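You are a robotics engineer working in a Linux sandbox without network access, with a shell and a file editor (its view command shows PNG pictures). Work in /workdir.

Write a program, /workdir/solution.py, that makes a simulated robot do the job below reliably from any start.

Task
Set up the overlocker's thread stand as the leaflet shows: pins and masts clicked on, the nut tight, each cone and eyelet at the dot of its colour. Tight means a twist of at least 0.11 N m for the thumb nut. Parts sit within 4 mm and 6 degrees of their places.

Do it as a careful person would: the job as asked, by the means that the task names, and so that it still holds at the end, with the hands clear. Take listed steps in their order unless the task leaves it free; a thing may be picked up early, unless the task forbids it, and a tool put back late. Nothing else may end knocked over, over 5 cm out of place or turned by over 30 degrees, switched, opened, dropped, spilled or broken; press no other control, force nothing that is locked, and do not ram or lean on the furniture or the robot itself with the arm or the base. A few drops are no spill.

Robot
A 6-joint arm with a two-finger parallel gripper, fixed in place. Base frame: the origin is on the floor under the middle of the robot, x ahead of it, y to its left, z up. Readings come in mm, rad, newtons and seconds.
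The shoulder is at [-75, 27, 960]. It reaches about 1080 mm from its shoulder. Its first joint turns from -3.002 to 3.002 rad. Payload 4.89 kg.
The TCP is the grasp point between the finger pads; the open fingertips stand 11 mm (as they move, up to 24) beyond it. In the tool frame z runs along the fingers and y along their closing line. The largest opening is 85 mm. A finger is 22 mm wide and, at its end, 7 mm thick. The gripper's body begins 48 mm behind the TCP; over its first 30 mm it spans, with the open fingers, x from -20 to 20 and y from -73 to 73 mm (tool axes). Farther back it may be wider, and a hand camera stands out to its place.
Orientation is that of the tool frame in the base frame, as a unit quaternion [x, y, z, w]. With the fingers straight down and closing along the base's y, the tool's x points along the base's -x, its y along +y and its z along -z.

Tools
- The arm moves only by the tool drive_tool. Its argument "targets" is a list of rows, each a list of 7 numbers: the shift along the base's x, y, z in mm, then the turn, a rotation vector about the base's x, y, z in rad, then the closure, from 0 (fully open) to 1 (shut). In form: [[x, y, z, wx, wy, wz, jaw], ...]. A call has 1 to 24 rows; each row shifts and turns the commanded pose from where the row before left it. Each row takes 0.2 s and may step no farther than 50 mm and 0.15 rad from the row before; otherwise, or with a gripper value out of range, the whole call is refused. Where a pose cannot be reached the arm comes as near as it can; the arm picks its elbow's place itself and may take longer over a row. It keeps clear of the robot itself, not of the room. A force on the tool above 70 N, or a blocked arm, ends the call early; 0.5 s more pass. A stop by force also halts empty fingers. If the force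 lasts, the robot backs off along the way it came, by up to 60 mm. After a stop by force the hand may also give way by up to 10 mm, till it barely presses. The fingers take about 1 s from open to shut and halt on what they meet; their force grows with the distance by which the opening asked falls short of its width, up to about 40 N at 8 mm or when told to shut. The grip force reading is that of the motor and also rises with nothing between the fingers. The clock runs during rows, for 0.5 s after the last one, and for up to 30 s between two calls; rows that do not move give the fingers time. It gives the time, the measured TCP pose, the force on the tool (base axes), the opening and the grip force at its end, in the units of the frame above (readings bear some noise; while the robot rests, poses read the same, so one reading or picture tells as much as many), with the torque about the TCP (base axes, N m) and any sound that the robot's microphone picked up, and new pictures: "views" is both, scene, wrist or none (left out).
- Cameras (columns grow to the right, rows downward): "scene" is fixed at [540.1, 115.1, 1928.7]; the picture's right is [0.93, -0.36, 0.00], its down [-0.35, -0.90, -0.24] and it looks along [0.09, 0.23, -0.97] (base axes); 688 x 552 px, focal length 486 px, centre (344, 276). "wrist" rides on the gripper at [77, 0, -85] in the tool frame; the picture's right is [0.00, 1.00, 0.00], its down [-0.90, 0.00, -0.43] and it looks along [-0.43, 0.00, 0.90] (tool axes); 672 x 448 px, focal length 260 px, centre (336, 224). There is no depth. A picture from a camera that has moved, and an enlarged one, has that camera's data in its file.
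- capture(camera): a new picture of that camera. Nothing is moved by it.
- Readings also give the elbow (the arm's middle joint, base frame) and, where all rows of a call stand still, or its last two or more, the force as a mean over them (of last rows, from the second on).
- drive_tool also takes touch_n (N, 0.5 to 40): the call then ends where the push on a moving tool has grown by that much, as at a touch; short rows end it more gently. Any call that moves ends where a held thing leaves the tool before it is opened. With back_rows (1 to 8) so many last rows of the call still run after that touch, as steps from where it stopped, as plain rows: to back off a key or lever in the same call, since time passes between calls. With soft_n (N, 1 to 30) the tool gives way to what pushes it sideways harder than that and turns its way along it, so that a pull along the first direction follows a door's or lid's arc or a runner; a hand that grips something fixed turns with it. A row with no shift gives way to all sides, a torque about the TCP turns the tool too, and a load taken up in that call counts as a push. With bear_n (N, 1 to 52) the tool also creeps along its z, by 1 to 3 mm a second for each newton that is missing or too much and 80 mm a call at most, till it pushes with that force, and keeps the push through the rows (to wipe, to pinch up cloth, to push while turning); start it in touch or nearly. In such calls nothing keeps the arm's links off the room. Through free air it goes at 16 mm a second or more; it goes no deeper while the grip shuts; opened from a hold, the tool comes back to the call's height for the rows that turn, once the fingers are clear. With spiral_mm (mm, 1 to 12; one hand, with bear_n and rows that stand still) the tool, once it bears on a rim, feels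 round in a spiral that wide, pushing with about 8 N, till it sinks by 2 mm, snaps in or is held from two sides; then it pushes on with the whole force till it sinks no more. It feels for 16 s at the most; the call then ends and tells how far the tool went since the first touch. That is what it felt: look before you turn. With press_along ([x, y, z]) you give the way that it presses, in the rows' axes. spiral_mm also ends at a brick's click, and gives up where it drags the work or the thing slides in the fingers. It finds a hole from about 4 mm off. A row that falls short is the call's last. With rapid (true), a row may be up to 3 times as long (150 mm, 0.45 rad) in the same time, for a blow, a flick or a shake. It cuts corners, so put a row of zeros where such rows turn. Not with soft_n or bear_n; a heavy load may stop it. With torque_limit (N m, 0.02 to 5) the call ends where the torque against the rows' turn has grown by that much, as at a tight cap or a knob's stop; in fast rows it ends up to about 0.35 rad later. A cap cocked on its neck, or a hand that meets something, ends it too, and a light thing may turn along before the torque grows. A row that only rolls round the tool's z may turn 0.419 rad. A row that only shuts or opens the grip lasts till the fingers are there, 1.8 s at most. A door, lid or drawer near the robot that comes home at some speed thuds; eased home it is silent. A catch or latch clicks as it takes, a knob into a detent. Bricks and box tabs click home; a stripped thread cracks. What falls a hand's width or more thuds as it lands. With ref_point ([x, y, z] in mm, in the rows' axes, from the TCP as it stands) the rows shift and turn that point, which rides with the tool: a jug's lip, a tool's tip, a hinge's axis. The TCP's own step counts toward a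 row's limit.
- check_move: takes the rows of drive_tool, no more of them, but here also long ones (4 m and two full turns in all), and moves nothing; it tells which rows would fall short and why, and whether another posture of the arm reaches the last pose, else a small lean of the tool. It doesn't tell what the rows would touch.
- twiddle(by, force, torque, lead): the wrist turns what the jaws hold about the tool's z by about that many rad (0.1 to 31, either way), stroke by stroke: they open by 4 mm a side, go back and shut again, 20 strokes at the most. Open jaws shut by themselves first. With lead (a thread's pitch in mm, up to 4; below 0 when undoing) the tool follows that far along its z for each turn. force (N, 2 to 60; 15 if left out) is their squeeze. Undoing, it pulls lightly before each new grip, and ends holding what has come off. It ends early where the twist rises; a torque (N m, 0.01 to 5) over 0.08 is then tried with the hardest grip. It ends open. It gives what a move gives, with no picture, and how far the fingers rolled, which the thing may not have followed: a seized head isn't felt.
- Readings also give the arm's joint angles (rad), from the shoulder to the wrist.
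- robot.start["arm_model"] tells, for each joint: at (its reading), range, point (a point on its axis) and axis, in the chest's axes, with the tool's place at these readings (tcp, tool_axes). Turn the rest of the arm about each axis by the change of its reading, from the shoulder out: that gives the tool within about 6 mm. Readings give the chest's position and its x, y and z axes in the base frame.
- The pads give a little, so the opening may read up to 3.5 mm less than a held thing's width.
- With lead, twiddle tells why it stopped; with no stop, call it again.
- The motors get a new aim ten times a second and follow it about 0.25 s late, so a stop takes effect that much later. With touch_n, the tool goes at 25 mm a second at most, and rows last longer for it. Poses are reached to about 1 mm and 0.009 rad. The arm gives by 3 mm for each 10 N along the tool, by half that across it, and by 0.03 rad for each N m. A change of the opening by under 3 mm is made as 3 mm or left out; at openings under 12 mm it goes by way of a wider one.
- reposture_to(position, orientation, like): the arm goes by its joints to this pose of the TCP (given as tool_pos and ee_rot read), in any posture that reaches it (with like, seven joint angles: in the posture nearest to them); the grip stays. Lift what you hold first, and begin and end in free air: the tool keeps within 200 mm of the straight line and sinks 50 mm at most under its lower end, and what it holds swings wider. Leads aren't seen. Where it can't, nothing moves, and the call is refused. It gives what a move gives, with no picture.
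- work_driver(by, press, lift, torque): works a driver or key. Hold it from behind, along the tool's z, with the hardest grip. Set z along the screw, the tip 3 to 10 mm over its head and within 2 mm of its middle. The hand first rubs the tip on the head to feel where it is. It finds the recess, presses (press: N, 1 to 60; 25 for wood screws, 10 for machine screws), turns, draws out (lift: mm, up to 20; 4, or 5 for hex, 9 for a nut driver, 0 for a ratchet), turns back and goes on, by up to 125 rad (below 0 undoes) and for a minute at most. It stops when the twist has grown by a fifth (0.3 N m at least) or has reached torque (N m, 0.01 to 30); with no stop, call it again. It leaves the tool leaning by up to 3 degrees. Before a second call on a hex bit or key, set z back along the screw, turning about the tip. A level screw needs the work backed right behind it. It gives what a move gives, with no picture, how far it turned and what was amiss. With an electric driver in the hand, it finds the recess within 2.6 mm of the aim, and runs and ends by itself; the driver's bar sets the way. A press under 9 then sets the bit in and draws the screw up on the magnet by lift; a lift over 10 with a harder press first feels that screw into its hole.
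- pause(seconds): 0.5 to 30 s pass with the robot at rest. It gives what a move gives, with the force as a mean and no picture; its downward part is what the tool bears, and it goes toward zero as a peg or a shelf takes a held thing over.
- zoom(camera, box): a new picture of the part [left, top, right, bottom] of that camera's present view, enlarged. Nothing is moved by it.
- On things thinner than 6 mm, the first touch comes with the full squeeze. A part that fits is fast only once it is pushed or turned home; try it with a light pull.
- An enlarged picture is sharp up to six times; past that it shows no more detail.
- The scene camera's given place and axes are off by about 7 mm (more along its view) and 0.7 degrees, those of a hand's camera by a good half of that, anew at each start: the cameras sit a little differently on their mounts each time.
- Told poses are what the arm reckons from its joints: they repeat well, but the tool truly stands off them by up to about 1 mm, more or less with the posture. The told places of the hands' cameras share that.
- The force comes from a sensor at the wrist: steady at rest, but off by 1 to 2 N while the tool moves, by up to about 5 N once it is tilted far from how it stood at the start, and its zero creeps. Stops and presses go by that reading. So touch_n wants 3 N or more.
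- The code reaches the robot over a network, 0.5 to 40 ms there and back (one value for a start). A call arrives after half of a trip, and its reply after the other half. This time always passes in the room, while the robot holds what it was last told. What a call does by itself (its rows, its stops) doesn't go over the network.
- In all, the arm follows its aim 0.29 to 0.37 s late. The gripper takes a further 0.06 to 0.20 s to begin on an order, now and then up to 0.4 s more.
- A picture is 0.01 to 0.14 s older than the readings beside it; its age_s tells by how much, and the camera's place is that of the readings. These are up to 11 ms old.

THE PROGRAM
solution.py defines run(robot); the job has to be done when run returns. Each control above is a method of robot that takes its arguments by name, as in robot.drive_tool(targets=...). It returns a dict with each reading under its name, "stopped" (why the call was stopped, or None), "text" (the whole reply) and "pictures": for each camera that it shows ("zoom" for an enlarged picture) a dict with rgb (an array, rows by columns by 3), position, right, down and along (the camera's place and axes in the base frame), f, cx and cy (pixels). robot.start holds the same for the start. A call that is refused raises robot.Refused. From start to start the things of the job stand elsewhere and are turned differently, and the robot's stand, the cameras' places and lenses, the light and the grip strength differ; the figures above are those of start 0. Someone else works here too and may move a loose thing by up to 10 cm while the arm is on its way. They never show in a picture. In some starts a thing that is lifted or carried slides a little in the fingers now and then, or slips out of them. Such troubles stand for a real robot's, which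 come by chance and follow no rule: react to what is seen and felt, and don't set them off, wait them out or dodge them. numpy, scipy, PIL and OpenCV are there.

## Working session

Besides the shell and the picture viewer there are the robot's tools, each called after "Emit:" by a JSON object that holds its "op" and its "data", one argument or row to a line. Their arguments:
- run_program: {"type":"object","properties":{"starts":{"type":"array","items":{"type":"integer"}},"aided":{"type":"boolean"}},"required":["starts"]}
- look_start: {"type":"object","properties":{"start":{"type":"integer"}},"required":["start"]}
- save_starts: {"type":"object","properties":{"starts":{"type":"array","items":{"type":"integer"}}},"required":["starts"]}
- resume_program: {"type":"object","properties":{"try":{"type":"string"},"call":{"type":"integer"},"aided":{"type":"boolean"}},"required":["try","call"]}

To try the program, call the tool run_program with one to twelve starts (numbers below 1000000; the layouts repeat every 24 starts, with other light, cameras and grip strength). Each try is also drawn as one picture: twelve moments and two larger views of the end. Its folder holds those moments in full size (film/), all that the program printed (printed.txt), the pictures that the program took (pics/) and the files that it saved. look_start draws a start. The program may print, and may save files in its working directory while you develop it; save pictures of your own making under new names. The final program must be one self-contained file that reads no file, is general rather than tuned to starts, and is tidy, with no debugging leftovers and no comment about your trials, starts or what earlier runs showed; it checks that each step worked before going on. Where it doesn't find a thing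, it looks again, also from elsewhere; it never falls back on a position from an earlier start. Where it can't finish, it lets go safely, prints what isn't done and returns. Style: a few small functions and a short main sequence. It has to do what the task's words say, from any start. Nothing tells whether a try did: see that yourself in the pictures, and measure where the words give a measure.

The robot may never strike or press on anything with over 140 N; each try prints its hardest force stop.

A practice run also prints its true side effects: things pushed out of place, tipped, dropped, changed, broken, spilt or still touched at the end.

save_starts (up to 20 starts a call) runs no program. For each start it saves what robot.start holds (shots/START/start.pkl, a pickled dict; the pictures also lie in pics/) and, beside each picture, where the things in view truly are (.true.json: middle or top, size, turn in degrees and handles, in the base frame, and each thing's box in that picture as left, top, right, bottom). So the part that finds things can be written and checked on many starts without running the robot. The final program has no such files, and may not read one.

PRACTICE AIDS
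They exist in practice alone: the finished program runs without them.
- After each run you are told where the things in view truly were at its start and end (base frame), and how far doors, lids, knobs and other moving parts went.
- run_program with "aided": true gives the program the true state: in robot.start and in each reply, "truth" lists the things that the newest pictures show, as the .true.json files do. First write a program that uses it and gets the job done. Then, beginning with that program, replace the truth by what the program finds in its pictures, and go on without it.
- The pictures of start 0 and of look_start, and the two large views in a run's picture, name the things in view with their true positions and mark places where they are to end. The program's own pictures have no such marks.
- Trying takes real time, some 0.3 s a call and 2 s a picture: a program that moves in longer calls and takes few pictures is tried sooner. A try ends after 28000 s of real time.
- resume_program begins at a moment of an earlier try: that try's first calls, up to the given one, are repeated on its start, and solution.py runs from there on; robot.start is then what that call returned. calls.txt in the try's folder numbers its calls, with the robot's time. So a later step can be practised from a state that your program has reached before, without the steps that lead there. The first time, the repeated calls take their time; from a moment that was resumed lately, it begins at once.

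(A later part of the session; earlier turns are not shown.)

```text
truly, at the start (base frame, mm): thread stand base middle [677.0, 588.0, 756.0], turned 47.0 degrees; cone holder middle [831.0, 162.0, 756.0], turned 93.0 degrees; thread cone middle [639.0, 797.0, 795.0], turned 173.0 degrees; cone holder middle [611.0, 257.0, 756.0], turned 67.0 degrees; thread cone middle [443.0, 617.0, 795.0], turned 46.0 degrees; cone holder middle [1075.0, 152.0, 756.0], turned -109.0 degrees; thread cone middle [534.0, 724.0, 795.0], turned -65.0 degrees; cone holder middle [747.0, 204.0, 756.0], turned 152.0 degrees; thread cone middle [438.0, 840.0, 795.0], turned 66.0 degrees; thread guide bar middle [445.0, 384.0, 746.0], turned 137.0 degrees; long mast middle [815.0, 326.0, 752.0], turned 108.0 degrees; mast extension middle [907.0, 192.0, 796.0], turned -61.0 degrees; spool pin middle [266.0, 721.0, 749.0], turned -60.0 degrees; spool pin middle [379.0, 666.0, 748.0], turned -65.0 degrees; spool pin middle [401.0, 562.0, 748.0], turned -102.0 degrees; spool pin middle [462.0, 494.0, 749.0], turned 3.0 degrees
truly, at the end (base frame, mm): thread stand base middle [677.0, 588.0, 756.0], turned 47.0 degrees; thread cone middle [608.0, 495.0, 807.0], turned -171.0 degrees; thread cone middle [660.0, 551.0, 807.0], turned 108.0 degrees; cone holder middle [607.0, 494.0, 780.0], turned -77.0 degrees; thread cone middle [714.0, 607.0, 807.0], turned -2.0 degrees; cone holder middle [660.0, 551.0, 780.0], turned -177.0 degrees; thread cone middle [766.0, 665.0, 807.0], turned 99.0 degrees; thread guide bar middle [645.0, 618.0, 950.0], turned 47.0 degrees; long mast middle [640.0, 623.0, 815.0], turned -133.0 degrees; mast extension middle [640.0, 623.0, 911.0], turned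 -42.0 degrees; thumb nut middle [640.0, 623.0, 964.0], turned -161.0 degrees
.08  0.33 -1.39] yaw -65.0 tilt 0 z [740.0, 850.0]
   grip 47.5 slip [-0.13  0.18  0.41] [ 0.16  0.12 -0.07] force [0.1, -0.4, 3.2]
   route 23 nodes of 1159 least 17 lows [ 42 109 145 117  62  42  55  70  54  64  64 128]
   hold 0.92 slide -0.1 | true thread cone [-0.24 -0.31 -1.16] yaw -2.0 tilt 0 z [833.0, 944.0]
   base 0.97 [-0.88  1.34 -0.57]
   touch [0.36 0.07 0.11] [-0.3, 0.2, -0.2] [0.0, -0.06, -0.01]
   base 0.98 [ 0.43  0.24 -0.28]
   confirm red cone 0.98 [ 0.4  -0.64] | true thread cone [ 0.45 -0.06 -1.39] yaw -2.0 tilt 0 z [752.0, 862.0]
@call 599 clock 1466.6 real 2830 cpu 361
   examine green cone 0.97 [442.11 616.79 796.39] moved [-0.93  0.36  0.  ] | true thread cone [ 0.89  0.21 -1.39] yaw 46.0 tilt 0 z [740.0, 850.0]
   plan green cone cost 16 w 48 askew 0.0 up 1 seat True lean 20->20 q [0.84 0.64 1.7  2.69 1.59 0.05] -> [ 0.47  0.85  1.18  2.09  1.23 -1.38]
   confirm green cone 0.93 [ 0.86 -0.45] | true thread cone [ 0.89  0.21 -1.39] yaw 46.0 tilt 0 z [740.0, 850.0]
   grip 47.9 slip [-0.16 -0.14  0.21] [-0.05  0.28  0.04] force [0.3, -0.4, 0.1]
   route 16 nodes of 1209 least 18 lows [43 49 56 35 47 61 77 96]
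   hold 0.88 slide -0.4 | true thread cone [-0.28  0.15 -1.35] yaw 108.0 tilt 0 z [834.0, 944.0]
   base 0.98 [-0.51  0.18  0.22]
   touch [-0.71  0.62 -0.16] [-0.6, 0.5, -0.2] [-0.02, -0.1, 0.01]
   base 0.96 [ 0.26  0.26 -0.2 ]
   confirm green cone 0.91 [-1.17 -0.17] | true thread cone [-0.06  0.51 -1.39] yaw 108.0 tilt 0 z [752.0, 862.0]
@call 619 clock 1515.8 real 2901 cpu 373
   examine yellow cone 0.79 [638.73 795.37 796.39] moved [-0.37 -2.55  0.  ] | true thread cone [ 0.27  1.63 -1.39] yaw 173.0 tilt 0 z [740.0, 850.0]
   plan yellow cone cost 18 w 48 askew 0.0 up 1 seat True lean 25->25 q [ 0.75  1.23  0.55  2.16  1.34 -0.52] -> [ 0.42  0.65  1.6   2.42  1.17 -1.16]
   confirm yellow cone 0.89 [0.95 1.94] | true thread cone [ 0.27  1.63 -1.39] yaw 173.0 tilt 0 z [740.0, 850.0]
   grip 47.5 slip [0.64 0.14 0.58] [0.12 0.   0.27] force [-0.1, 0.0, -0.6]
   route 18 nodes of 778 least 21 lows [43 52 37 52 34 46 56 96 96]
   hold 0.84 slide -0.1 | true thread cone [-0.21  1.69 -1.54] yaw -171.0 tilt 0 z [834.0, 944.0]
   base 0.98 [ 0.31 -0.01  0.05]
   touch [-0.01  0.39 -0.08] [-0.3, 0.1, 0.2] [-0.03, -0.04, 0.01]
   base 0.98 [-0.66  0.11  0.03]
   confirm yellow cone 0.81 [1.51 0.33] | true thread cone [ 1.36  1.55 -1.39] yaw -171.0 tilt 0 z [752.0, 862.0]
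The thread stand is set up.
end calls 642 real 2966 cpu 378

start 28: the program ran to its end; ended at 1918 s after 691 calls; force stops 0; side effects: none; picture: runs/027_start28/film.png
truly, at the start (base frame, mm): thread stand base middle [659.0, 526.0, 756.0], turned -59.0 degrees; cone holder middle [766.0, 202.0, 756.0], turned 2.0 degrees; thread cone middle [366.0, 818.0, 795.0], turned 148.0 degrees; cone holder middle [937.0, 267.0, 756.0], turned 119.0 degrees; thread cone middle [430.0, 475.0, 795.0], turned 146.0 degrees; cone holder middle [605.0, 324.0, 756.0], turned -167.0 degrees; thread cone middle [443.0, 700.0, 795.0], turned 135.0 degrees; cone holder middle [795.0, 309.0, 756.0], turned 176.0 degrees; thread cone middle [286.0, 661.0, 795.0], turned -40.0 degrees; thread guide bar middle [574.0, 230.0, 746.0], turned -46.0 degrees; long mast middle [1010.0, 187.0, 752.0], turned 162.0 degrees; mast extension middle [901.0, 192.0, 796.0], turned -51.0 degrees; spool pin middle [186.0, 607.0, 748.0], turned -71.0 degrees; spool pin middle [228.0, 537.0, 748.0], turned -46.0 degrees; spool pin middle [327.0, 528.0, 748.0], turned -42.0 degrees; spool pin middle [473.0, 382.0, 749.0], turned 106.0 degrees
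truly, at the end (base frame, mm): thread stand base middle [659.0, 526.0, 756.0], turned -59.0 degrees; cone holder middle [627.0, 552.0, 780.0], turned 78.0 degrees; thread cone middle [366.0, 818.0, 795.0], turned 148.0 degrees; cone holder middle [707.0, 418.0, 780.0], turned 74.0 degrees; thread cone middle [430.0, 475.0, 795.0], turned 146.0 degrees; cone holder middle [587.0, 620.0, 780.0], turned -121.0 degrees; thread cone middle [443.0, 700.0, 795.0], turned 135.0 degrees; cone holder middle [667.0, 485.0, 780.0], turned 173.0 degrees; thread cone middle [286.0, 661.0, 795.0], turned -40.0 degrees; thread guide bar middle [675.0, 554.0, 770.0], turned -60.0 degrees; long mast middle [703.0, 552.0, 815.0], turned 121.0 degrees; mast extension middle [703.0, 552.0, 911.0], turned 121.0 degrees; spool pin middle [707.0, 418.0, 785.0], turned -44.0 degrees; spool pin middle [588.0, 620.0, 785.0], turned 30.0 degrees; spool pin middle [667.0, 485.0, 785.0], turned -150.0 degrees; thumb nut middle [728.0, 92.0, 748.0], turned 43.0 degrees
6 ] yaw -60.0 tilt 90 z [752.0, 788.0]
   settled [673.84 556.32 770.6 ] slant 81 astray True seat False | true thread guide bar [ 1.16 -2.32 -0.6 ] yaw -60.0 tilt 90 z [752.0, 788.0]
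      on seat mast extension [0.79 0.51 0.86]
      on seat cone holder [0.78 0.81 0.75]
      on seat cone holder [0.83 0.81 0.79]
      on seat cone holder []
      on seat cone holder []
Setback: the fingers cannot get at the guide bar.
   last: taken
   look round [656.66 525.78 756.84] call 640
      on seat mast extension [0.81 0.86]
      on seat cone holder [0.76 0.83 0.81]
      on seat cone holder [0.84 0.84 0.77]
      on seat cone holder [0.93]
      on seat cone holder []
@call 647 clock 1753.5 real 4038 cpu 1148
   look round [673.84 556.32 770.6 ] call 658
      sighting red [693.84 521.32 780.84] 0.45
      fit guide bar 0.76 [669.86 552.54 766.56]
   sought guide bar 0.76 [675.09 555.44 767.03] slant 86 | true thread guide bar [-0.09 -1.44  2.97] yaw -60.0 tilt 90 z [752.0, 788.0]
   settled [675.09 555.44 764.18] slant 86 astray True seat False | true thread guide bar [-0.09 -1.44  5.82] yaw -60.0 tilt 90 z [752.0, 788.0]
      on seat mast extension [0.75 0.55 0.8 ]
      on seat cone holder [0.77 0.83 0.77]
      on seat cone holder [0.82 0.79 0.79]
      on seat cone holder []
      on seat cone holder []
Setback: the fingers cannot get at the guide bar.
   last: taken
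   look round [656.66 525.78 756.84] call 671
      on seat mast extension [0.83 0.86]
      on seat cone holder [0.78 0.83 0.8 ]
      on seat cone holder [0.85 0.83 0.81]
      on seat cone holder [0.93]
      on seat cone holder []
@call 678 clock 1851.9 real 4164 cpu 1194
   look round [675.09 555.44 764.18] call 689
      sighting red [695.09 520.44 780.84] 0.46
      fit guide bar 0.76 [668.75 552.41 767.31]
   sought guide bar 0.76 [673.97 555.32 767.78] slant 86 | true thread guide bar [ 1.03 -1.32  2.22] yaw -60.0 tilt 90 z [752.0, 788.0]
   settled [673.97 555.32 767.46] slant 86 astray True seat False | true thread guide bar [ 1.03 -1.32  2.54] yaw -60.0 tilt 90 z [752.0, 788.0]
      on seat mast extension [0.77 0.57 0.83]
      on seat cone holder [0.78 0.81 0.74]
      on seat cone holder [0.79 0.82 0.78]
      on seat cone holder []
      on seat cone holder []
Setback: the fingers cannot get at the guide bar.
   last: taken
Not done: guide bar not on, thumb nut not on, yellow cone not on, green cone not on, red cone not on, blue cone not on.
end calls 691 real 4241 cpu 1232

start 29: the program did not end by itself; ended at 42 s after 21 calls; force stops 0; side effects: none; picture: runs/027_start29/film.png
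truly, at the start (base frame, mm): thread stand base middle [608.0, 559.0, 756.0], turned -46.0 degrees; cone holder middle [961.0, 366.0, 756.0], turned -51.0 degrees; thread cone middle [300.0, 953.0, 795.0], turned -139.0 degrees; cone holder middle [754.0, 279.0, 756.0], turned -12.0 degrees; thread cone middle [332.0, 700.0, 795.0], turned 174.0 degrees; cone holder middle [871.0, 481.0, 756.0], turned -37.0 degrees; thread cone middle [499.0, 783.0, 795.0], turned 71.0 degrees; cone holder middle [829.0, 97.0, 756.0], turned 29.0 degrees; thread cone middle [278.0, 796.0, 795.0], turned 148.0 degrees; thread guide bar middle [500.0, 434.0, 746.0], turned 136.0 degrees; long mast middle [951.0, 177.0, 752.0], turned -86.0 degrees; mast extension middle [878.0, 290.0, 796.0], turned -29.0 degrees; spool pin middle [116.0, 763.0, 748.0], turned 179.0 degrees; spool pin middle [220.0, 719.0, 748.0], turned 170.0 degrees; spool pin middle [260.0, 618.0, 748.0], turned -127.0 degrees; spool pin middle [378.0, 587.0, 748.0], turned -120.0 degrees
truly, at the end (base frame, mm): thread stand base middle [608.0, 559.0, 756.0], turned -46.0 degrees; cone holder middle [961.0, 366.0, 756.0], turned -51.0 degrees; thread cone middle [300.0, 953.0, 795.0], turned -139.0 degrees; cone holder middle [754.0, 279.0, 756.0], turned -12.0 degrees; thread cone middle [332.0, 700.0, 795.0], turned 174.0 degrees; cone holder middle [871.0, 481.0, 756.0], turned -37.0 degrees; thread cone middle [499.0, 783.0, 795.0], turned 71.0 degrees; cone holder middle [829.0, 97.0, 756.0], turned 29.0 degrees; thread cone middle [278.0, 796.0, 795.0], turned 148.0 degrees; thread guide bar middle [500.0, 434.0, 746.0], turned 136.0 degrees; long mast middle [951.0, 177.0, 752.0], turned -86.0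 degrees; mast extension middle [878.0, 290.0, 796.0], turned -29.0 degrees; spool pin middle [116.0, 763.0, 748.0], turned 179.0 degrees; spool pin middle [220.0, 719.0, 748.0], turned 170.0 degrees; spool pin middle [260.0, 618.0, 748.0], turned -127.0 degrees; spool pin middle [378.0, 587.0, 748.0], turned -120.0 degrees
@call 0 clock 0.0 real 0 cpu 0
   camera [-2.83  0.69 -7.28] [ 0.06 -0.04  0.3 ] base [607.98 558.54 741.24] [0.17 0.15 0.13 0.11 0.1  0.08 0.07 0.05]
   found blue cone 0.91 [278.21 794.22 795.99] 1.0 | true thread cone [-0.21  1.78 -0.99] yaw 148.0 tilt 0 z [740.0, 850.0]
   found green cone 0.87 [332.63 698.66 795.99] 1.0 | true thread cone [-0.63  1.34 -0.99] yaw 174.0 tilt 0 z [740.0, 850.0]
   found red cone 0.84 [499.72 782.66 795.99] 1.0 | true thread cone [-0.72  0.34 -0.99] yaw 71.0 tilt 0 z [740.0, 850.0]
   found yellow cone 0.84 [299.61 952.68 795.99] 1.0 | true thread cone [ 0.39  0.32 -0.99] yaw -139.0 tilt 0 z [740.0, 850.0]

start 30: the program ran to its end; ended at 2610 s after 887 calls; force stops 0; side effects: none; picture: runs/027_start30/film.png
truly, at the start (base frame, mm): thread stand base middle [714.0, 451.0, 756.0], turned 122.0 degrees; cone holder middle [898.0, 274.0, 756.0], turned 98.0 degrees; thread cone middle [408.0, 819.0, 795.0], turned 113.0 degrees; cone holder middle [861.0, 78.0, 756.0], turned 48.0 degrees; thread cone middle [432.0, 555.0, 795.0], turned -96.0 degrees; cone holder middle [1020.0, 263.0, 756.0], turned -124.0 degrees; thread cone middle [548.0, 676.0, 795.0], turned 3.0 degrees; cone holder middle [1040.0, 22.0, 756.0], turned -38.0 degrees; thread cone middle [325.0, 678.0, 795.0], turned -160.0 degrees; thread guide bar middle [680.0, 213.0, 746.0], turned -57.0 degrees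; long mast middle [910.0, 152.0, 752.0], turned 143.0 degrees; mast extension middle [963.0, 44.0, 796.0], turned -43.0 degrees; spool pin middle [232.0, 569.0, 748.0], turned -156.0 degrees; spool pin middle [291.0, 496.0, 748.0], turned 166.0 degrees; spool pin middle [401.0, 443.0, 749.0], turned -171.0 degrees; spool pin middle [528.0, 316.0, 749.0], turned -152.0 degrees
truly, at the end (base frame, mm): thread stand base middle [714.0, 451.0, 756.0], turned 122.0 degrees; cone holder middle [663.0, 557.0, 780.0], turned 145.0 degrees; thread cone middle [408.0, 819.0, 795.0], turned 113.0 degrees; cone holder middle [787.0, 359.0, 780.0], turned 17.0 degrees; thread cone middle [432.0, 555.0, 795.0], turned -96.0 degrees; cone holder middle [704.0, 491.0, 780.0], turned -60.0 degrees; thread cone middle [548.0, 676.0, 795.0], turned 3.0 degrees; cone holder middle [746.0, 425.0, 780.0], turned -81.0 degrees; thread cone middle [325.0, 678.0, 795.0], turned -160.0 degrees; thread guide bar middle [680.0, 213.0, 746.0], turned -57.0 degrees; long mast middle [671.0, 424.0, 815.0], turned -148.0 degrees; mast extension middle [726.0, 462.0, 774.0], turned -147.0 degrees; thumb nut middle [952.0, -42.0, 748.0], turned 86.0 degrees
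e holder []
      on seat cone holder []
      on seat cone holder []
      on seat cone holder []
   look round [1043.96  240.08  740.11] call 857
      sighting black [813.96 365.08 748.11] 0.32
      fit mast extension 0.41 [859.1  342.94 750.14]
      sighting black [833.96 345.08 788.11] 0.30
      fit mast extension 0.50 [801.82 364.6  752.38]
      sighting black [773.96 420.08 756.11] 0.24
      fit mast extension 0.45 [810.66 425.84 804.65]
      sighting black [798.96 420.08 820.11] 0.23
      fit mast extension 0.45 [808.07 424.26 809.54]
   sought mast extension 0.50 [825.8  344.48 798.81] slant 34 | true spool pin [-38.8   14.52 -13.81] yaw -85.0 tilt 0 z [752.0, 818.0]
   settled [825.8  344.48 798.81] slant 34 astray True seat False | true spool pin [-38.8   14.52 -13.81] yaw -85.0 tilt 0 z [752.0, 818.0]
      on seat long mast []
      on seat cone holder []
      on seat cone holder []
      on seat cone holder []
      on seat cone holder []
@call 857 clock 2481.3 real 4181 cpu 891
   look round [825.8  344.48 798.81] call 868
   follow guide bar 0.61 [-1.5  0. ]
   follow guide bar 0.57 [0. 0.]
      sighting black [755.8  474.48 756.11] 0.46
      fit mast extension 0.42 [761.26 472.72 760.93]
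      sighting black [760.8  454.48 796.11] 0.43
      fit mast extension 0.43 [777.69 462.39 754.25]
      sighting black [695.8  444.48 764.11] 0.32
      fit mast extension 0.45 [683.39 432.83 789.14]
      sighting black [715.8  429.48 804.11] 0.30
      fit mast extension 0.45 [684.92 430.84 792.43]
      on seat long mast [0.62 0.59 0.68]
      on seat cone holder [0.91 0.94 0.92]
      on seat cone holder []
      on seat cone holder []
      on seat cone holder [0.7  0.74]
Setback: the mast extension is not where it was.
   last: taken
   look round [714.69 452.29 756.11] call 880
      sighting black [694.69 447.29 796.11] 0.40
      fit mast extension 0.49 [684.18 429.7  790.43]
      sighting black [744.69 487.29 764.11] 0.40
      fit mast extension 0.46 [748.88 477.27 755.28]
      sighting black [694.69 447.29 748.11] 0.34
      fit mast extension 0.48 [684.47 429.79 792.52]
      sighting black [689.69 437.29 852.11] 0.30
      fit mast extension 0.41 [669.17 419.17 828.37]
      on seat long mast [0.59 0.59 0.61 0.75]
      on seat cone holder [0.87]
      on seat cone holder []
      on seat cone holder [0.81 0.8  0.83]
      on seat cone holder [0.9  0.89]
@call 887 clock 2609.8 real 4316 cpu 943
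end calls 887 real 4316 cpu 943

start 31: the program ran to its end; ended at 1250 s after 473 calls; force stops 0; side effects: none; picture: runs/027_start31/film.png
truly, at the start (base frame, mm): thread stand base middle [575.0, -398.0, 756.0], turned -132.0 degrees; cone holder middle [676.0, -516.0, 756.0], turned 177.0 degrees; thread cone middle [932.0, -184.0, 795.0], turned -168.0 degrees; cone holder middle [339.0, -825.0, 756.0], turned 69.0 degrees; thread cone middle [658.0, -143.0, 795.0], turned -132.0 degrees; cone holder middle [159.0, -574.0, 756.0], turned 166.0 degrees; thread cone middle [761.0, -447.0, 795.0], turned 94.0 degrees; cone holder middle [296.0, -685.0, 756.0], turned 53.0 degrees; thread cone middle [818.0, -104.0, 795.0], turned 48.0 degrees; thread guide bar middle [342.0, -368.0, 746.0], turned 75.0 degrees; long mast middle [222.0, -719.0, 752.0], turned 44.0 degrees; mast extension middle [330.0, -580.0, 796.0], turned -148.0 degrees; spool pin middle [842.0, -3.0, 749.0], turned -139.0 degrees; spool pin middle [673.0, -34.0, 749.0], turned 106.0 degrees; spool pin middle [607.0, -74.0, 748.0], turned 48.0 degrees; spool pin middle [452.0, -201.0, 748.0], turned -178.0 degrees
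truly, at the end (base frame, mm): thread stand base middle [575.0, -398.0, 756.0], turned -132.0 degrees; cone holder middle [676.0, -516.0, 756.0], turned 177.0 degrees; thread cone middle [932.0, -184.0, 795.0], turned -168.0 degrees; cone holder middle [339.0, -825.0, 756.0], turned 69.0 degrees; thread cone middle [658.0, -143.0, 795.0], turned -132.0 degrees; cone holder middle [159.0, -574.0, 756.0], turned 166.0 degrees; thread cone middle [761.0, -447.0, 795.0], turned 94.0 degrees; cone holder middle [296.0, -685.0, 756.0], turned 53.0 degrees; thread cone middle [818.0, -104.0, 795.0], turned 48.0 degrees; thread guide bar middle [342.0, -368.0, 746.0], turned 75.0 degrees; long mast middle [222.0, -719.0, 752.0], turned 44.0 degrees; mast extension middle [330.0, -580.0, 796.0], turned -148.0 degrees; spool pin middle [592.0, -360.0, 785.0], turned 78.0 degrees; spool pin middle [644.0, -302.0, 785.0], turned 125.0 degrees; spool pin middle [540.0, -418.0, 785.0], turned -117.0 degrees; spool pin middle [554.0, -324.0, 758.0], turned 27.0 degrees
pin 0.69 [ 607.96 -435.01  782.74] slant 12 | true thread stand base [-32.96  37.01 -26.74] yaw -132.0 tilt 0 z [740.0, 773.0]
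   settled [ 607.96 -435.01  782.74] slant 12 astray True seat False | true thread stand base [-32.96  37.01 -26.74] yaw -132.0 tilt 0 z [740.0, 773.0]
      on seat spool pin [0.74 0.85 0.6  0.75]
      on seat spool pin [0.59 0.53 0.66 0.52]
      on seat spool pin [0.86 0.81 0.57 0.83]
   plan spool pin cost 248 w 8 askew 0.0 up 1 seat False lean 8->5 q [-0.92  0.69  1.55  2.23  1.43 -0.78] -> [-1.21  0.77  1.39  2.07  1.58 -0.16]
   confirm spool pin 0.27 [ 4.28 -0.66] | true thread stand base [-32.96  37.01 -26.74] yaw -132.0 tilt 0 z [740.0, 773.0]
Setback: the spool pin is not where it should be.
   last: taken
   look round [ 575.97 -396.91  757.57] call 452
      on seat spool pin [0.79 0.66 0.67 0.7 ]
      on seat spool pin [0.61 0.63 0.6  0.65]
      on seat spool pin [0.84 0.8  0.56 0.81]
@call 459 clock 1192.1 real 1988 cpu 340
   look round [ 607.96 -435.01  782.74] call 468
      sighting white [ 642.96 -320.01  749.57] 0.41
      fit spool pin 0.61 [ 643.74 -309.49  745.36]
      sighting white [ 537.96 -440.01  757.57] 0.40
      fit spool pin 0.59 [ 535.21 -432.19  746.42]
      sighting white [ 607.96 -450.01  749.57] 0.38
      fit spool pin 0.68 [ 612.99 -433.79  750.79]
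      sighting white [ 587.96 -380.01  789.57] 0.34
      fit spool pin 0.56 [ 593.48 -367.65  750.48]
   sought spool pin 0.68 [ 612.83 -430.06  783.58] slant 7 | true thread stand base [-37.83  32.06 -27.58] yaw -132.0 tilt 0 z [740.0, 773.0]
   settled [ 612.83 -430.06  786.57] slant 0 astray True seat False | true thread stand base [-37.83  32.06 -30.57] yaw -132.0 tilt 0 z [740.0, 773.0]
      on seat spool pin [0.78 0.86 0.59 0.78]
      on seat spool pin [0.6  0.55 0.61 0.52]
      on seat spool pin [0.82 0.79 0.6  0.86]
   plan spool pin cost 239 w 8 askew 0.0 up 1 seat False lean 0->0 q [-0.85  0.69  1.51  2.21  1.57 -0.11] -> [-1.21  0.73  1.48  2.21  1.57 -0.17]
   confirm spool pin 0.21 [ 1.78 -1.51] | true thread stand base [-37.83  32.06 -30.57] yaw -132.0 tilt 0 z [740.0, 773.0]
Setback: the spool pin is not where it should be.
   last: taken
Not done: spool pin not on, cone holder not on, cone holder not on, cone holder not on, cone holder not on, long mast not on, mast extension not on, guide bar not on, thumb nut not on, yellow cone not on, green cone not on, red cone not on, blue cone not on.
end calls 473 real 2063 cpu 362

start 32: the program ran to its end; ended at 2052 s after 759 calls; force stops 1, the hardest at 70 N; side effects: none; picture: runs/027_start32/film.png
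truly, at the start (base frame, mm): thread stand base middle [558.0, -409.0, 756.0], turned -137.0 degrees; cone holder middle [307.0, -540.0, 756.0], turned 85.0 degrees; thread cone middle [946.0, -180.0, 795.0], turned -84.0 degrees; cone holder middle [340.0, -818.0, 756.0], turned -12.0 degrees; thread cone middle [685.0, -188.0, 795.0], turned -139.0 degrees; cone holder middle [435.0, -298.0, 756.0], turned 113.0 degrees; thread cone middle [864.0, -265.0, 795.0], turned -115.0 degrees; cone holder middle [460.0, -694.0, 756.0], turned -131.0 degrees; thread cone middle [824.0, -107.0, 795.0], turned 176.0 degrees; thread guide bar middle [253.0, -403.0, 746.0], turned 40.0 degrees; long mast middle [272.0, -682.0, 752.0], turned -141.0 degrees; mast extension middle [379.0, -619.0, 796.0], turned -136.0 degrees; spool pin middle [748.0, 28.0, 748.0], turned 79.0 degrees; spool pin middle [715.0, -90.0, 748.0], turned 178.0 degrees; spool pin middle [650.0, -34.0, 748.0], turned 134.0 degrees; spool pin middle [475.0, -207.0, 749.0], turned -82.0 degrees
truly, at the end (base frame, mm): thread stand base middle [558.0, -409.0, 756.0], turned -137.0 degrees; cone holder middle [463.0, -480.0, 780.0], turned 136.0 degrees; thread cone middle [946.0, -180.0, 795.0], turned -84.0 degrees; cone holder middle [520.0, -427.0, 780.0], turned -61.0 degrees; thread cone middle [593.0, -144.0, 795.0], turned -94.0 degrees; cone holder middle [577.0, -373.0, 780.0], turned 47.0 degrees; thread cone middle [864.0, -265.0, 795.0], turned -115.0 degrees; cone holder middle [635.0, -321.0, 780.0], turned -73.0 degrees; thread cone middle [824.0, -107.0, 795.0], turned 176.0 degrees; thread guide bar middle [587.0, -442.0, 950.0], turned -138.0 degrees; long mast middle [592.0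, -447.0, 815.0], turned 133.0 degrees; mast extension middle [592.0, -447.0, 911.0], turned 43.0 degrees; thumb nut middle [300.0, -626.0, 748.0], turned -103.0 degrees
thumb nut 0.89 [ 300.   -627.69  748.18] slant 0 | true cone holder [163.   147.69  31.82] yaw 136.0 tilt 0 z [764.0, 796.0]
   settled [ 300.   -627.69  748.12] slant 0 astray False seat False | true cone holder [163.   147.69  31.88] yaw 136.0 tilt 0 z [764.0, 796.0]
      on seat guide bar []
      on seat cone holder []
      on seat cone holder []
      on seat cone holder []
      on seat cone holder []
   examine thumb nut 0.95 [ 300.4  -627.49  748.12] moved [0.4 0.2 0. ] | true thumb nut [-0.4   0.49 -0.12] yaw -104.0 tilt 180 z [740.0, 756.0]
   plan thumb nut cost 7 w 26 askew 0.0 up 1 seat True lean 0->0 q [-1.41  0.71  1.63  2.34  1.57 -0.01] -> [-0.89  0.5   1.34  1.85  1.57  0.46]
   confirm thumb nut 0.96 [-0.47  0.78] | true thumb nut [-0.4   0.49 -0.12] yaw -104.0 tilt 180 z [740.0, 756.0]
   grip 24.1 slip [ 0.7  -0.01  0.07] [-0.01  0.16 -0.34] force [-0.8, -0.1, 1.2]
   route 15 nodes of 1680 least 16 lows [ 30  29  60  92 157 191 225 242]
   hold 0.90 slide -2.4 | true thread guide bar [ -5.25   6.46 -39.05] yaw -138.0 tilt 0 z [944.0, 956.0]
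   base 0.98 [0.12 0.01 0.03]
   touch [-0.6  -0.51  2.91] [-1.5, -0.3, 1.3] [0.06, -0.26, 0.01]
      bear [592.1, -448.2, 993.2] [-1.6, 0.1, 6.4] [0.05, -0.25, 0.01] None
   pressed [-0.5  -0.71  2.91] [-1.5, -0.4, 2.7] 
   hold 0.87 slide -0.0 | true thread guide bar [ -5.59   5.06 -39.91] yaw -138.0 tilt 0 z [944.0, 956.0]
   base 0.98 [-0.15 -0.02 -0.03]
   touch [ 0.57 -0.48  3.07] [-0.9, 0.3, 0.9] [-0.03, -0.16, 0.0]
      bear [595.3, -449.5, 993.2] [-0.7, 2.4, 4.3] [0.05, -0.21, -0.01] None
   pressed [ 2.97 -2.48  2.87] [-0.7, 1.5, 3.0] 
   hold 0.90 slide 0.0 | true thread guide bar [ -5.1    6.55 -39.89] yaw -138.0 tilt 0 z [944.0, 956.0]
   base 0.98 [0.34 0.14 0.02]
   touch [0.52 0.18 3.09] [-0.4, -0.6, 1.4] [0.09, -0.09, 0.01]
      bear [595.6, -449.1, 993.3] [0.0, 1.8, 5.2] [0.11, -0.15, -0.01] None
   pressed [ 2.52 -2.22  2.89] [0.0, 1.0, 2.6] 
Setback: the thumb nut did not go home.
   last: clock: 2028.3 | tool_pos: [592.7, -447.7, 1010.3] | ee_rot: [0.625, 0.781, 0.002, -0.001] | ft_force: [-0.7, 0.0, -0.8] | ft_torque: [0.01, -0.14, -0.02] | gripper_width: 24.1 | gripper_force: 31.8 | joint angles: [-0.894, 0.489, 0.0, 1.293, 1.78, 1.567, 0.456] | elbow: [191.0, -151.0, 1335.0] | joints allow a turn a
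   route 15 nodes of 958 least 18 lows [271 234 197 129  93  26  25  24]
   down [ 0.6  -0.29 -2.31]
@call 759 clock 2051.8 real 4392 cpu 829
end calls 759 real 4392 cpu 829

start 33: the program ran to its end; ended at 1943 s after 665 calls; force stops 0; side effects: none; picture: runs/027_start33/film.png
truly, at the start (base frame, mm): thread stand base middle [681.0, 585.0, 756.0], turned -131.0 degrees; cone holder middle [764.0, 271.0, 756.0], turned -118.0 degrees; thread cone middle [506.0, 809.0, 795.0], turned 83.0 degrees; cone holder middle [795.0, -17.0, 756.0], turned -147.0 degrees; thread cone middle [392.0, 590.0, 795.0], turned 35.0 degrees; cone holder middle [1023.0, 91.0, 756.0], turned 103.0 degrees; thread cone middle [540.0, 678.0, 795.0], turned -49.0 degrees; cone holder middle [652.0, 334.0, 756.0], turned -143.0 degrees; thread cone middle [352.0, 768.0, 795.0], turned -167.0 degrees; thread guide bar middle [817.0, 387.0, 746.0], turned 143.0 degrees; long mast middle [846.0, 189.0, 752.0], turned -180.0 degrees; mast extension middle [948.0, 153.0, 796.0], turned -57.0 degrees; spool pin middle [274.0, 583.0, 748.0], turned -124.0 degrees; spool pin middle [351.0, 502.0, 748.0], turned 110.0 degrees; spool pin middle [404.0, 438.0, 749.0], turned -149.0 degrees; spool pin middle [554.0, 313.0, 749.0], turned 60.0 degrees
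truly, at the end (base frame, mm): thread stand base middle [681.0, 585.0, 756.0], turned -131.0 degrees; cone holder middle [697.0, 624.0, 780.0], turned -67.0 degrees; thread cone middle [506.0, 809.0, 795.0], turned 83.0 degrees; cone holder middle [646.0, 565.0, 780.0], turned -34.0 degrees; thread cone middle [392.0, 590.0, 795.0], turned 35.0 degrees; cone holder middle [595.0, 506.0, 780.0], turned 138.0 degrees; thread cone middle [540.0, 678.0, 795.0], turned -49.0 degrees; cone holder middle [748.0, 682.0, 780.0], turned -124.0 degrees; thread cone middle [352.0, 768.0, 795.0], turned -167.0 degrees; thread guide bar middle [829.0, 236.0, 746.0], turned -133.0 degrees; long mast middle [719.0, 552.0, 815.0], turned -41.0 degrees; mast extension middle [719.0, 552.0, 911.0], turned 49.0 degrees; spool pin middle [748.0, 682.0, 785.0], turned -146.0 degrees; spool pin middle [594.0, 506.0, 785.0], turned -160.0 degrees; thumb nut middle [806.0, 70.0, 748.0], turned 149.0 degrees
hread guide bar [ 5.58 -4.62 -1.24] yaw -133.0 tilt 180 z [740.0, 752.0]
   settled [782.42 304.62 746.85] slant 180 astray True seat False | true thread guide bar [ 5.58 -4.62 -0.85] yaw -133.0 tilt 180 z [740.0, 752.0]
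      on seat mast extension []
      on seat cone holder []
      on seat cone holder []
      on seat cone holder []
      on seat cone holder []
   drag guide bar at [773.45 310.96 776.97] along [ 0.  0. -1.] by [ 22.5  -38.97   0.  ]
   dragged [796.9 271.5 776.2] [-0.5, 0.3, 3.2] None
   look round [804.92 265.65 746.85] call 641
      sighting red [789.92 230.65 748.85] 0.47
      fit guide bar 0.76 [804.28 273.71 753.33]
   sought guide bar 0.76 [804.28 273.71 747.33] slant 180 | true thread guide bar [ 3.72 -5.71 -1.33] yaw -133.0 tilt 180 z [740.0, 752.0]
   settled [804.28 273.71 746.85] slant 180 astray True seat False | true thread guide bar [ 3.72 -5.71 -0.85] yaw -133.0 tilt 180 z [740.0, 752.0]
      on seat mast extension []
      on seat cone holder []
      on seat cone holder []
      on seat cone holder []
      on seat cone holder []
@call 641 clock 1821.1 real 4055 cpu 1178
   look round [804.28 273.71 746.85] call 650
      sighting red [794.28 233.71 748.85] 0.45
      fit guide bar 0.76 [803.51 273.69 753.  ]
   sought guide bar 0.76 [803.51 273.69 747.  ] slant 180 | true thread guide bar [ 4.49 -5.69 -1.  ] yaw -133.0 tilt 180 z [740.0, 752.0]
   settled [803.51 273.69 746.85] slant 180 astray True seat False | true thread guide bar [ 4.49 -5.69 -0.85] yaw -133.0 tilt 180 z [740.0, 752.0]
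      on seat mast extension []
      on seat cone holder []
      on seat cone holder []
      on seat cone holder []
      on seat cone holder []
   drag guide bar at [794.59 280.11 776.97] along [ 0.  0. -1.] by [ 22.5  -38.97   0.  ]
   dragged [818.  241.1 776.1] [-0.3, 1.3, 3.7] None
   look round [826.01 234.72 746.85] call 665
      sighting red [811.01 199.72 748.85] 0.49
      fit guide bar 0.76 [824.95 240.85 752.9 ]
   sought guide bar 0.76 [824.95 240.85 746.9 ] slant 180 | true thread guide bar [ 4.05 -4.85 -0.9 ] yaw -133.0 tilt 180 z [740.0, 752.0]
   settled [824.95 240.85 746.85] slant 180 astray True seat False | true thread guide bar [ 4.05 -4.85 -0.85] yaw -133.0 tilt 180 z [740.0, 752.0]
      on seat mast extension []
      on seat cone holder []
      on seat cone holder []
      on seat cone holder []
      on seat cone holder []
@call 665 clock 1942.5 real 4225 cpu 1249
end calls 665 real 4225 cpu 1249

start 34: the program ran to its end; ended at 1227 s after 516 calls; force stops 0; side effects: none; picture: runs/027_start34/film.png
truly, at the start (base frame, mm): thread stand base middle [492.0, 541.0, 756.0], turned 34.0 degrees; cone holder middle [849.0, 57.0, 756.0], turned -28.0 degrees; thread cone middle [307.0, 811.0, 795.0], turned 34.0 degrees; cone holder middle [763.0, 139.0, 756.0], turned 38.0 degrees; thread cone middle [319.0, 643.0, 795.0], turned 40.0 degrees; cone holder middle [533.0, 307.0, 756.0], turned -42.0 degrees; thread cone middle [485.0, 770.0, 795.0], turned -103.0 degrees; cone holder middle [920.0, 292.0, 756.0], turned 50.0 degrees; thread cone middle [164.0, 710.0, 795.0], turned -39.0 degrees; thread guide bar middle [659.0, 268.0, 746.0], turned 41.0 degrees; long mast middle [835.0, 234.0, 752.0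], turned 108.0 degrees; mast extension middle [728.0, 233.0, 796.0], turned -30.0 degrees; spool pin middle [99.0, 652.0, 748.0], turned -149.0 degrees; spool pin middle [163.0, 555.0, 748.0], turned -110.0 degrees; spool pin middle [241.0, 563.0, 749.0], turned 51.0 degrees; spool pin middle [293.0, 444.0, 748.0], turned -120.0 degrees
truly, at the end (base frame, mm): thread stand base middle [492.0, 541.0, 756.0], turned 34.0 degrees; cone holder middle [402.0, 466.0, 780.0], turned 7.0 degrees; thread cone middle [307.0, 811.0, 795.0], turned 34.0 degrees; cone holder middle [596.0, 596.0, 780.0], turned 72.0 degrees; thread cone middle [319.0, 643.0, 795.0], turned 40.0 degrees; cone holder middle [532.0, 552.0, 780.0], turned -23.0 degrees; thread cone middle [485.0, 770.0, 795.0], turned -103.0 degrees; cone holder middle [467.0, 509.0, 780.0], turned 69.0 degrees; thread cone middle [164.0, 710.0, 795.0], turned -39.0 degrees; thread guide bar middle [659.0, 268.0, 746.0], turned 41.0 degrees; long mast middle [464.0, 583.0, 815.0], turned -146.0 degrees; mast extension middle [608.0, 381.0, 796.0], turned 20.0 degrees; thumb nut middle [630.0, 124.0, 748.0], turned -37.0 degrees
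4 1.02 0.66 1.08 1.48 0.12]
   confirm mast extension 0.90 [0.33 0.25] | true mast extension [ 0.38  0.18 -0.29] yaw 20.0 tilt 0 z [740.0, 852.0]
   grip 25.9 slip [-0.21 -0.19  0.09] [-0.09 -0.13  0.19] force [-1.3, -0.6, -0.4]
   route 11 nodes of 634 least 16 lows [ 36  58  81 105 161 153]
   hold 0.19 slide -10.6 | true mast extension [-0.   -0.68 10.33] yaw 33.0 tilt 0 z [893.0, 1005.0]
Setback: the mast extension does not sit in the hand as it should.
   last: taken
   route 12 nodes of 233 least 21 lows [187 157  95  65  35  39]
   down [0.63 0.4  0.2 ]
   look round [491.91 541.22 756.29] call 483
   follow guide bar 0.56 [ 0.  -1.5]
   follow guide bar 0.61 [0. 0.]
      on seat long mast [0.82 0.87 0.79 0.81]
      on seat cone holder []
      on seat cone holder [0.91]
      on seat cone holder [0.9  0.91]
      on seat cone holder [0.89]
@call 490 clock 1145.8 real 1973 cpu 234
   look round [611.06 381.51 796.29] call 499
      sighting black [611.06 381.51 748.29] 0.50
      fit mast extension 0.81 [608.77 381.51 740.37]
   sought mast extension 0.81 [608.77 381.51 796.37] slant 0 | true mast extension [ 1.23  0.49 -0.37] yaw 20.0 tilt 0 z [740.0, 852.0]
   settled [608.77 381.51 796.29] slant 0 astray False seat False | true mast extension [ 1.23  0.49 -0.29] yaw 20.0 tilt 0 z [740.0, 852.0]
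      on seat long mast [0.89 0.79 0.89 0.79]
      on seat cone holder []
      on seat cone holder []
      on seat cone holder []
      on seat cone holder []
   examine mast extension 0.86 [609.45 381.98 796.29] moved [0.68 0.47 0.  ] | true mast extension [ 0.55  0.02 -0.29] yaw 20.0 tilt 0 z [740.0, 852.0]
   plan mast extension cost 64 w 26 askew 0.0 up 1 seat True lean 35->35 q [0.4  1.01 0.99 1.39 1.55 0.03] -> [0.74 1.02 0.66 1.08 1.48 0.12]
   confirm mast extension 0.89 [0.08 0.08] | true mast extension [ 0.55  0.02 -0.29] yaw 20.0 tilt 0 z [740.0, 852.0]
   grip 25.9 slip [ 0.28 -0.28 -0.21] [-0.05  0.02  0.28] force [-1.3, -0.3, -0.6]
   route 11 nodes of 607 least 16 lows [ 29  52  77 102 159 153]
   hold 0.14 slide -0.2 | true mast extension [ 0.05 -0.7  -0.28] yaw 35.0 tilt 1 z [893.0, 1006.0]
Setback: the mast extension does not sit in the hand as it should.
   last: taken
   route 12 nodes of 225 least 21 lows [183 154  92  63  34  38]
   down [-0.56 -0.04  0.  ]
Not done: mast extension not on, guide bar not on, thumb nut not on, yellow cone not on, green cone not on, red cone not on, blue cone not on.
end calls 516 real 2092 cpu 250

start 35: the program ran to its end; ended at 2294 s after 856 calls; force stops 0; side effects: none; picture: runs/027_start35/film.png
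truly, at the start (base frame, mm): thread stand base middle [659.0, 328.0, 756.0], turned -42.0 degrees; cone holder middle [644.0, 130.0, 756.0], turned 63.0 degrees; thread cone middle [501.0, 741.0, 795.0], turned -52.0 degrees; cone holder middle [770.0, -53.0, 756.0], turned -71.0 degrees; thread cone middle [451.0, 536.0, 795.0], turned 25.0 degrees; cone holder middle [1042.0, 174.0, 756.0], turned 109.0 degrees; thread cone middle [591.0, 656.0, 795.0], turned 105.0 degrees; cone holder middle [746.0, 433.0, 756.0], turned -37.0 degrees; thread cone middle [412.0, 625.0, 795.0], turned 134.0 degrees; thread guide bar middle [850.0, -3.0, 746.0], turned 136.0 degrees; long mast middle [902.0, 186.0, 752.0], turned -39.0 degrees; mast extension middle [889.0, 111.0, 796.0], turned -9.0 degrees; spool pin middle [333.0, 520.0, 748.0], turned -107.0 degrees; spool pin middle [250.0, 494.0, 749.0], turned 168.0 degrees; spool pin middle [375.0, 397.0, 749.0], turned -15.0 degrees; spool pin middle [495.0, 251.0, 749.0], turned -64.0 degrees
truly, at the end (base frame, mm): thread stand base middle [659.0, 328.0, 756.0], turned -42.0 degrees; thread cone middle [501.0, 741.0, 795.0], turned -52.0 degrees; thread cone middle [622.0, 344.0, 807.0], turned 0.0 degrees; cone holder middle [564.0, 397.0, 780.0], turned 45.0 degrees; thread cone middle [680.0, 293.0, 807.0], turned 78.0 degrees; thread cone middle [738.0, 241.0, 807.0], turned 108.0 degrees; thread guide bar middle [689.0, 360.0, 950.0], turned -42.0 degrees; long mast middle [693.0, 366.0, 815.0], turned -132.0 degrees; mast extension middle [693.0, 366.0, 911.0], turned -131.0 degrees; spool pin middle [564.0, 397.0, 785.0], turned 109.0 degrees; thumb nut middle [693.0, 366.0, 964.0], turned 155.0 degrees
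.86 -0.1   0.34] yaw 134.0 tilt 0 z [740.0, 850.0]
   grip 47.3 slip [ 0.14 -0.07 -0.27] [ 0.01  0.08 -0.19] force [0.3, 0.8, -2.2]
   route 21 nodes of 1786 least 19 lows [ 43  43  53  63  41  50  60  37  46  55 128]
   hold 0.95 slide -0.5 | true thread cone [-0.49 -0.54  0.34] yaw 108.0 tilt 0 z [834.0, 944.0]
   base 0.98 [-1.75 -0.69  0.17]
   touch [ 0.16  0.15 -0.31] [1.0, 0.6, -1.8] [0.1, -0.05, -0.01]
   base 0.98 [ 0.5   0.1  -0.19]
   confirm blue cone 0.91 [0.13 1.33] | true thread cone [0.39 0.34 0.34] yaw 108.0 tilt 0 z [752.0, 862.0]
@call 813 clock 2202.6 real 4129 cpu 650
   examine red cone 0.96 [590.6  655.66 794.66] moved [ 1.57 -0.98  0.  ] | true thread cone [0.4  0.34 0.34] yaw 105.0 tilt 0 z [740.0, 850.0]
   plan red cone cost 15 w 48 askew 0.0 up 1 seat True lean 20->20 q [ 0.72  0.86  1.27  2.48  1.55 -0.06] -> [ 0.23  0.55  1.83  2.73  1.54 -0.09]
   confirm red cone 0.91 [-0.22  0.95] | true thread cone [0.4  0.34 0.34] yaw 105.0 tilt 0 z [740.0, 850.0]
   grip 48.4 slip [ 0.05 -0.01  0.33] [ 0.34 -0.07  0.08] force [0.1, 0.4, -2.5]
   route 23 nodes of 1596 least 19 lows [ 42  42  42  42  60  44  58  38  48  56  62 127]
   hold 0.93 slide -0.5 | true thread cone [-0.24 -0.3   0.84] yaw 79.0 tilt 0 z [834.0, 944.0]
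   base 0.97 [-0.08  0.53  0.06]
   touch [ 0.65  0.02 -0.52] [1.0, 0.2, -2.0] [0.08, -0.07, -0.02]
   base 0.98 [ 0.83 -0.15 -0.13]
   confirm red cone 0.84 [-0.41  0.91] | true thread cone [0.16 0.36 0.34] yaw 78.0 tilt 0 z [752.0, 862.0]
@call 835 clock 2252.4 real 4186 cpu 661
   examine green cone 0.97 [450.05 535.63 794.66] moved [-1.88  0.27  0.  ] | true thread cone [0.95 0.37 0.34] yaw 25.0 tilt 0 z [740.0, 850.0]
   plan green cone cost 15 w 48 askew 0.0 up 1 seat True lean 20->20 q [ 0.73  0.53  1.9   2.78  1.55 -0.05] -> [0.35 0.5  1.91 2.76 1.58 0.02]
   confirm green cone 0.93 [0.21 0.85] | true thread cone [0.95 0.37 0.34] yaw 25.0 tilt 0 z [740.0, 850.0]
   grip 47.6 slip [-0.4   0.02 -0.07] [0.1  0.22 0.05] force [0.8, 1.1, -2.3]
   route 11 nodes of 724 least 25 lows [ 44  63  49  65  81 127]
   hold 0.91 slide -0.1 | true thread cone [-0.28 -0.79 -0.01] yaw -1.0 tilt 1 z [834.0, 945.0]
   base 0.98 [-0.06  0.42  0.05]
   touch [ 0.19  0.05 -0.03] [0.1, 0.0, -1.1] [0.06, -0.05, -0.01]
   base 0.98 [ 0.21  0.28 -0.09]
   confirm green cone 0.85 [-0.01  0.28] | true thread cone [ 0.43 -1.04  0.34] yaw 0.0 tilt 0 z [752.0, 862.0]
@call 856 clock 2293.5 real 4234 cpu 668
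end calls 856 real 4234 cpu 668
```

```bash
cd /workdir; for s in 24 29; do ls runs/027_start$s; tail -n 3 runs/027_start$s/calls.txt | cut -c1-200; tail -n 3 runs/027_start$s/printed.txt | cut -c1-200; done; free -m; cat /sys/fs/cgroup/memory.max /sys/fs/cgroup/memory.peak /sys/fs/cgroup/memory.events 2>/dev/null; df -h /workdir | tail -1; du -sh runs
```

```text
calls.txt
film
film.png
fits.pkl
pics
printed.txt
solution.py
state0.pkl
20 43.2 s zoom
21 43.3 s zoom
22 43.4 s zoom
@call 0 clock 0.0 real 0 cpu 0
   camera [ 1.76 -1.33  0.61] [0.17 0.19 0.34] base [567.87 531.12 740.38] [0.26 0.18 0.14 0.09 0.07 0.04 0.02]
calls.txt
film
film.png
fits.pkl
pics
printed.txt
solution.py
state0.pkl
19 42.0 s zoom
20 42.0 s zoom
21 42.1 s zoom
   found green cone 0.87 [332.63 698.66 795.99] 1.0 | true thread cone [-0.63  1.34 -0.99] yaw 174.0 tilt 0 z [740.0, 850.0]
   found red cone 0.84 [499.72 782.66 795.99] 1.0 | true thread cone [-0.72  0.34 -0.99] yaw 71.0 tilt 0 z [740.0, 850.0]
   found yellow cone 0.84 [299.61 952.68 795.99] 1.0 | true thread cone [ 0.39  0.32 -0.99] yaw -139.0 tilt 0 z [740.0, 850.0]
               total        used        free      shared  buff/cache   available
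Mem:            3984         355        2930          13         930        3629
Swap:              0           0           0
/dev/vda        252G  5.0G   77G   7% /
3.6G	runs
```

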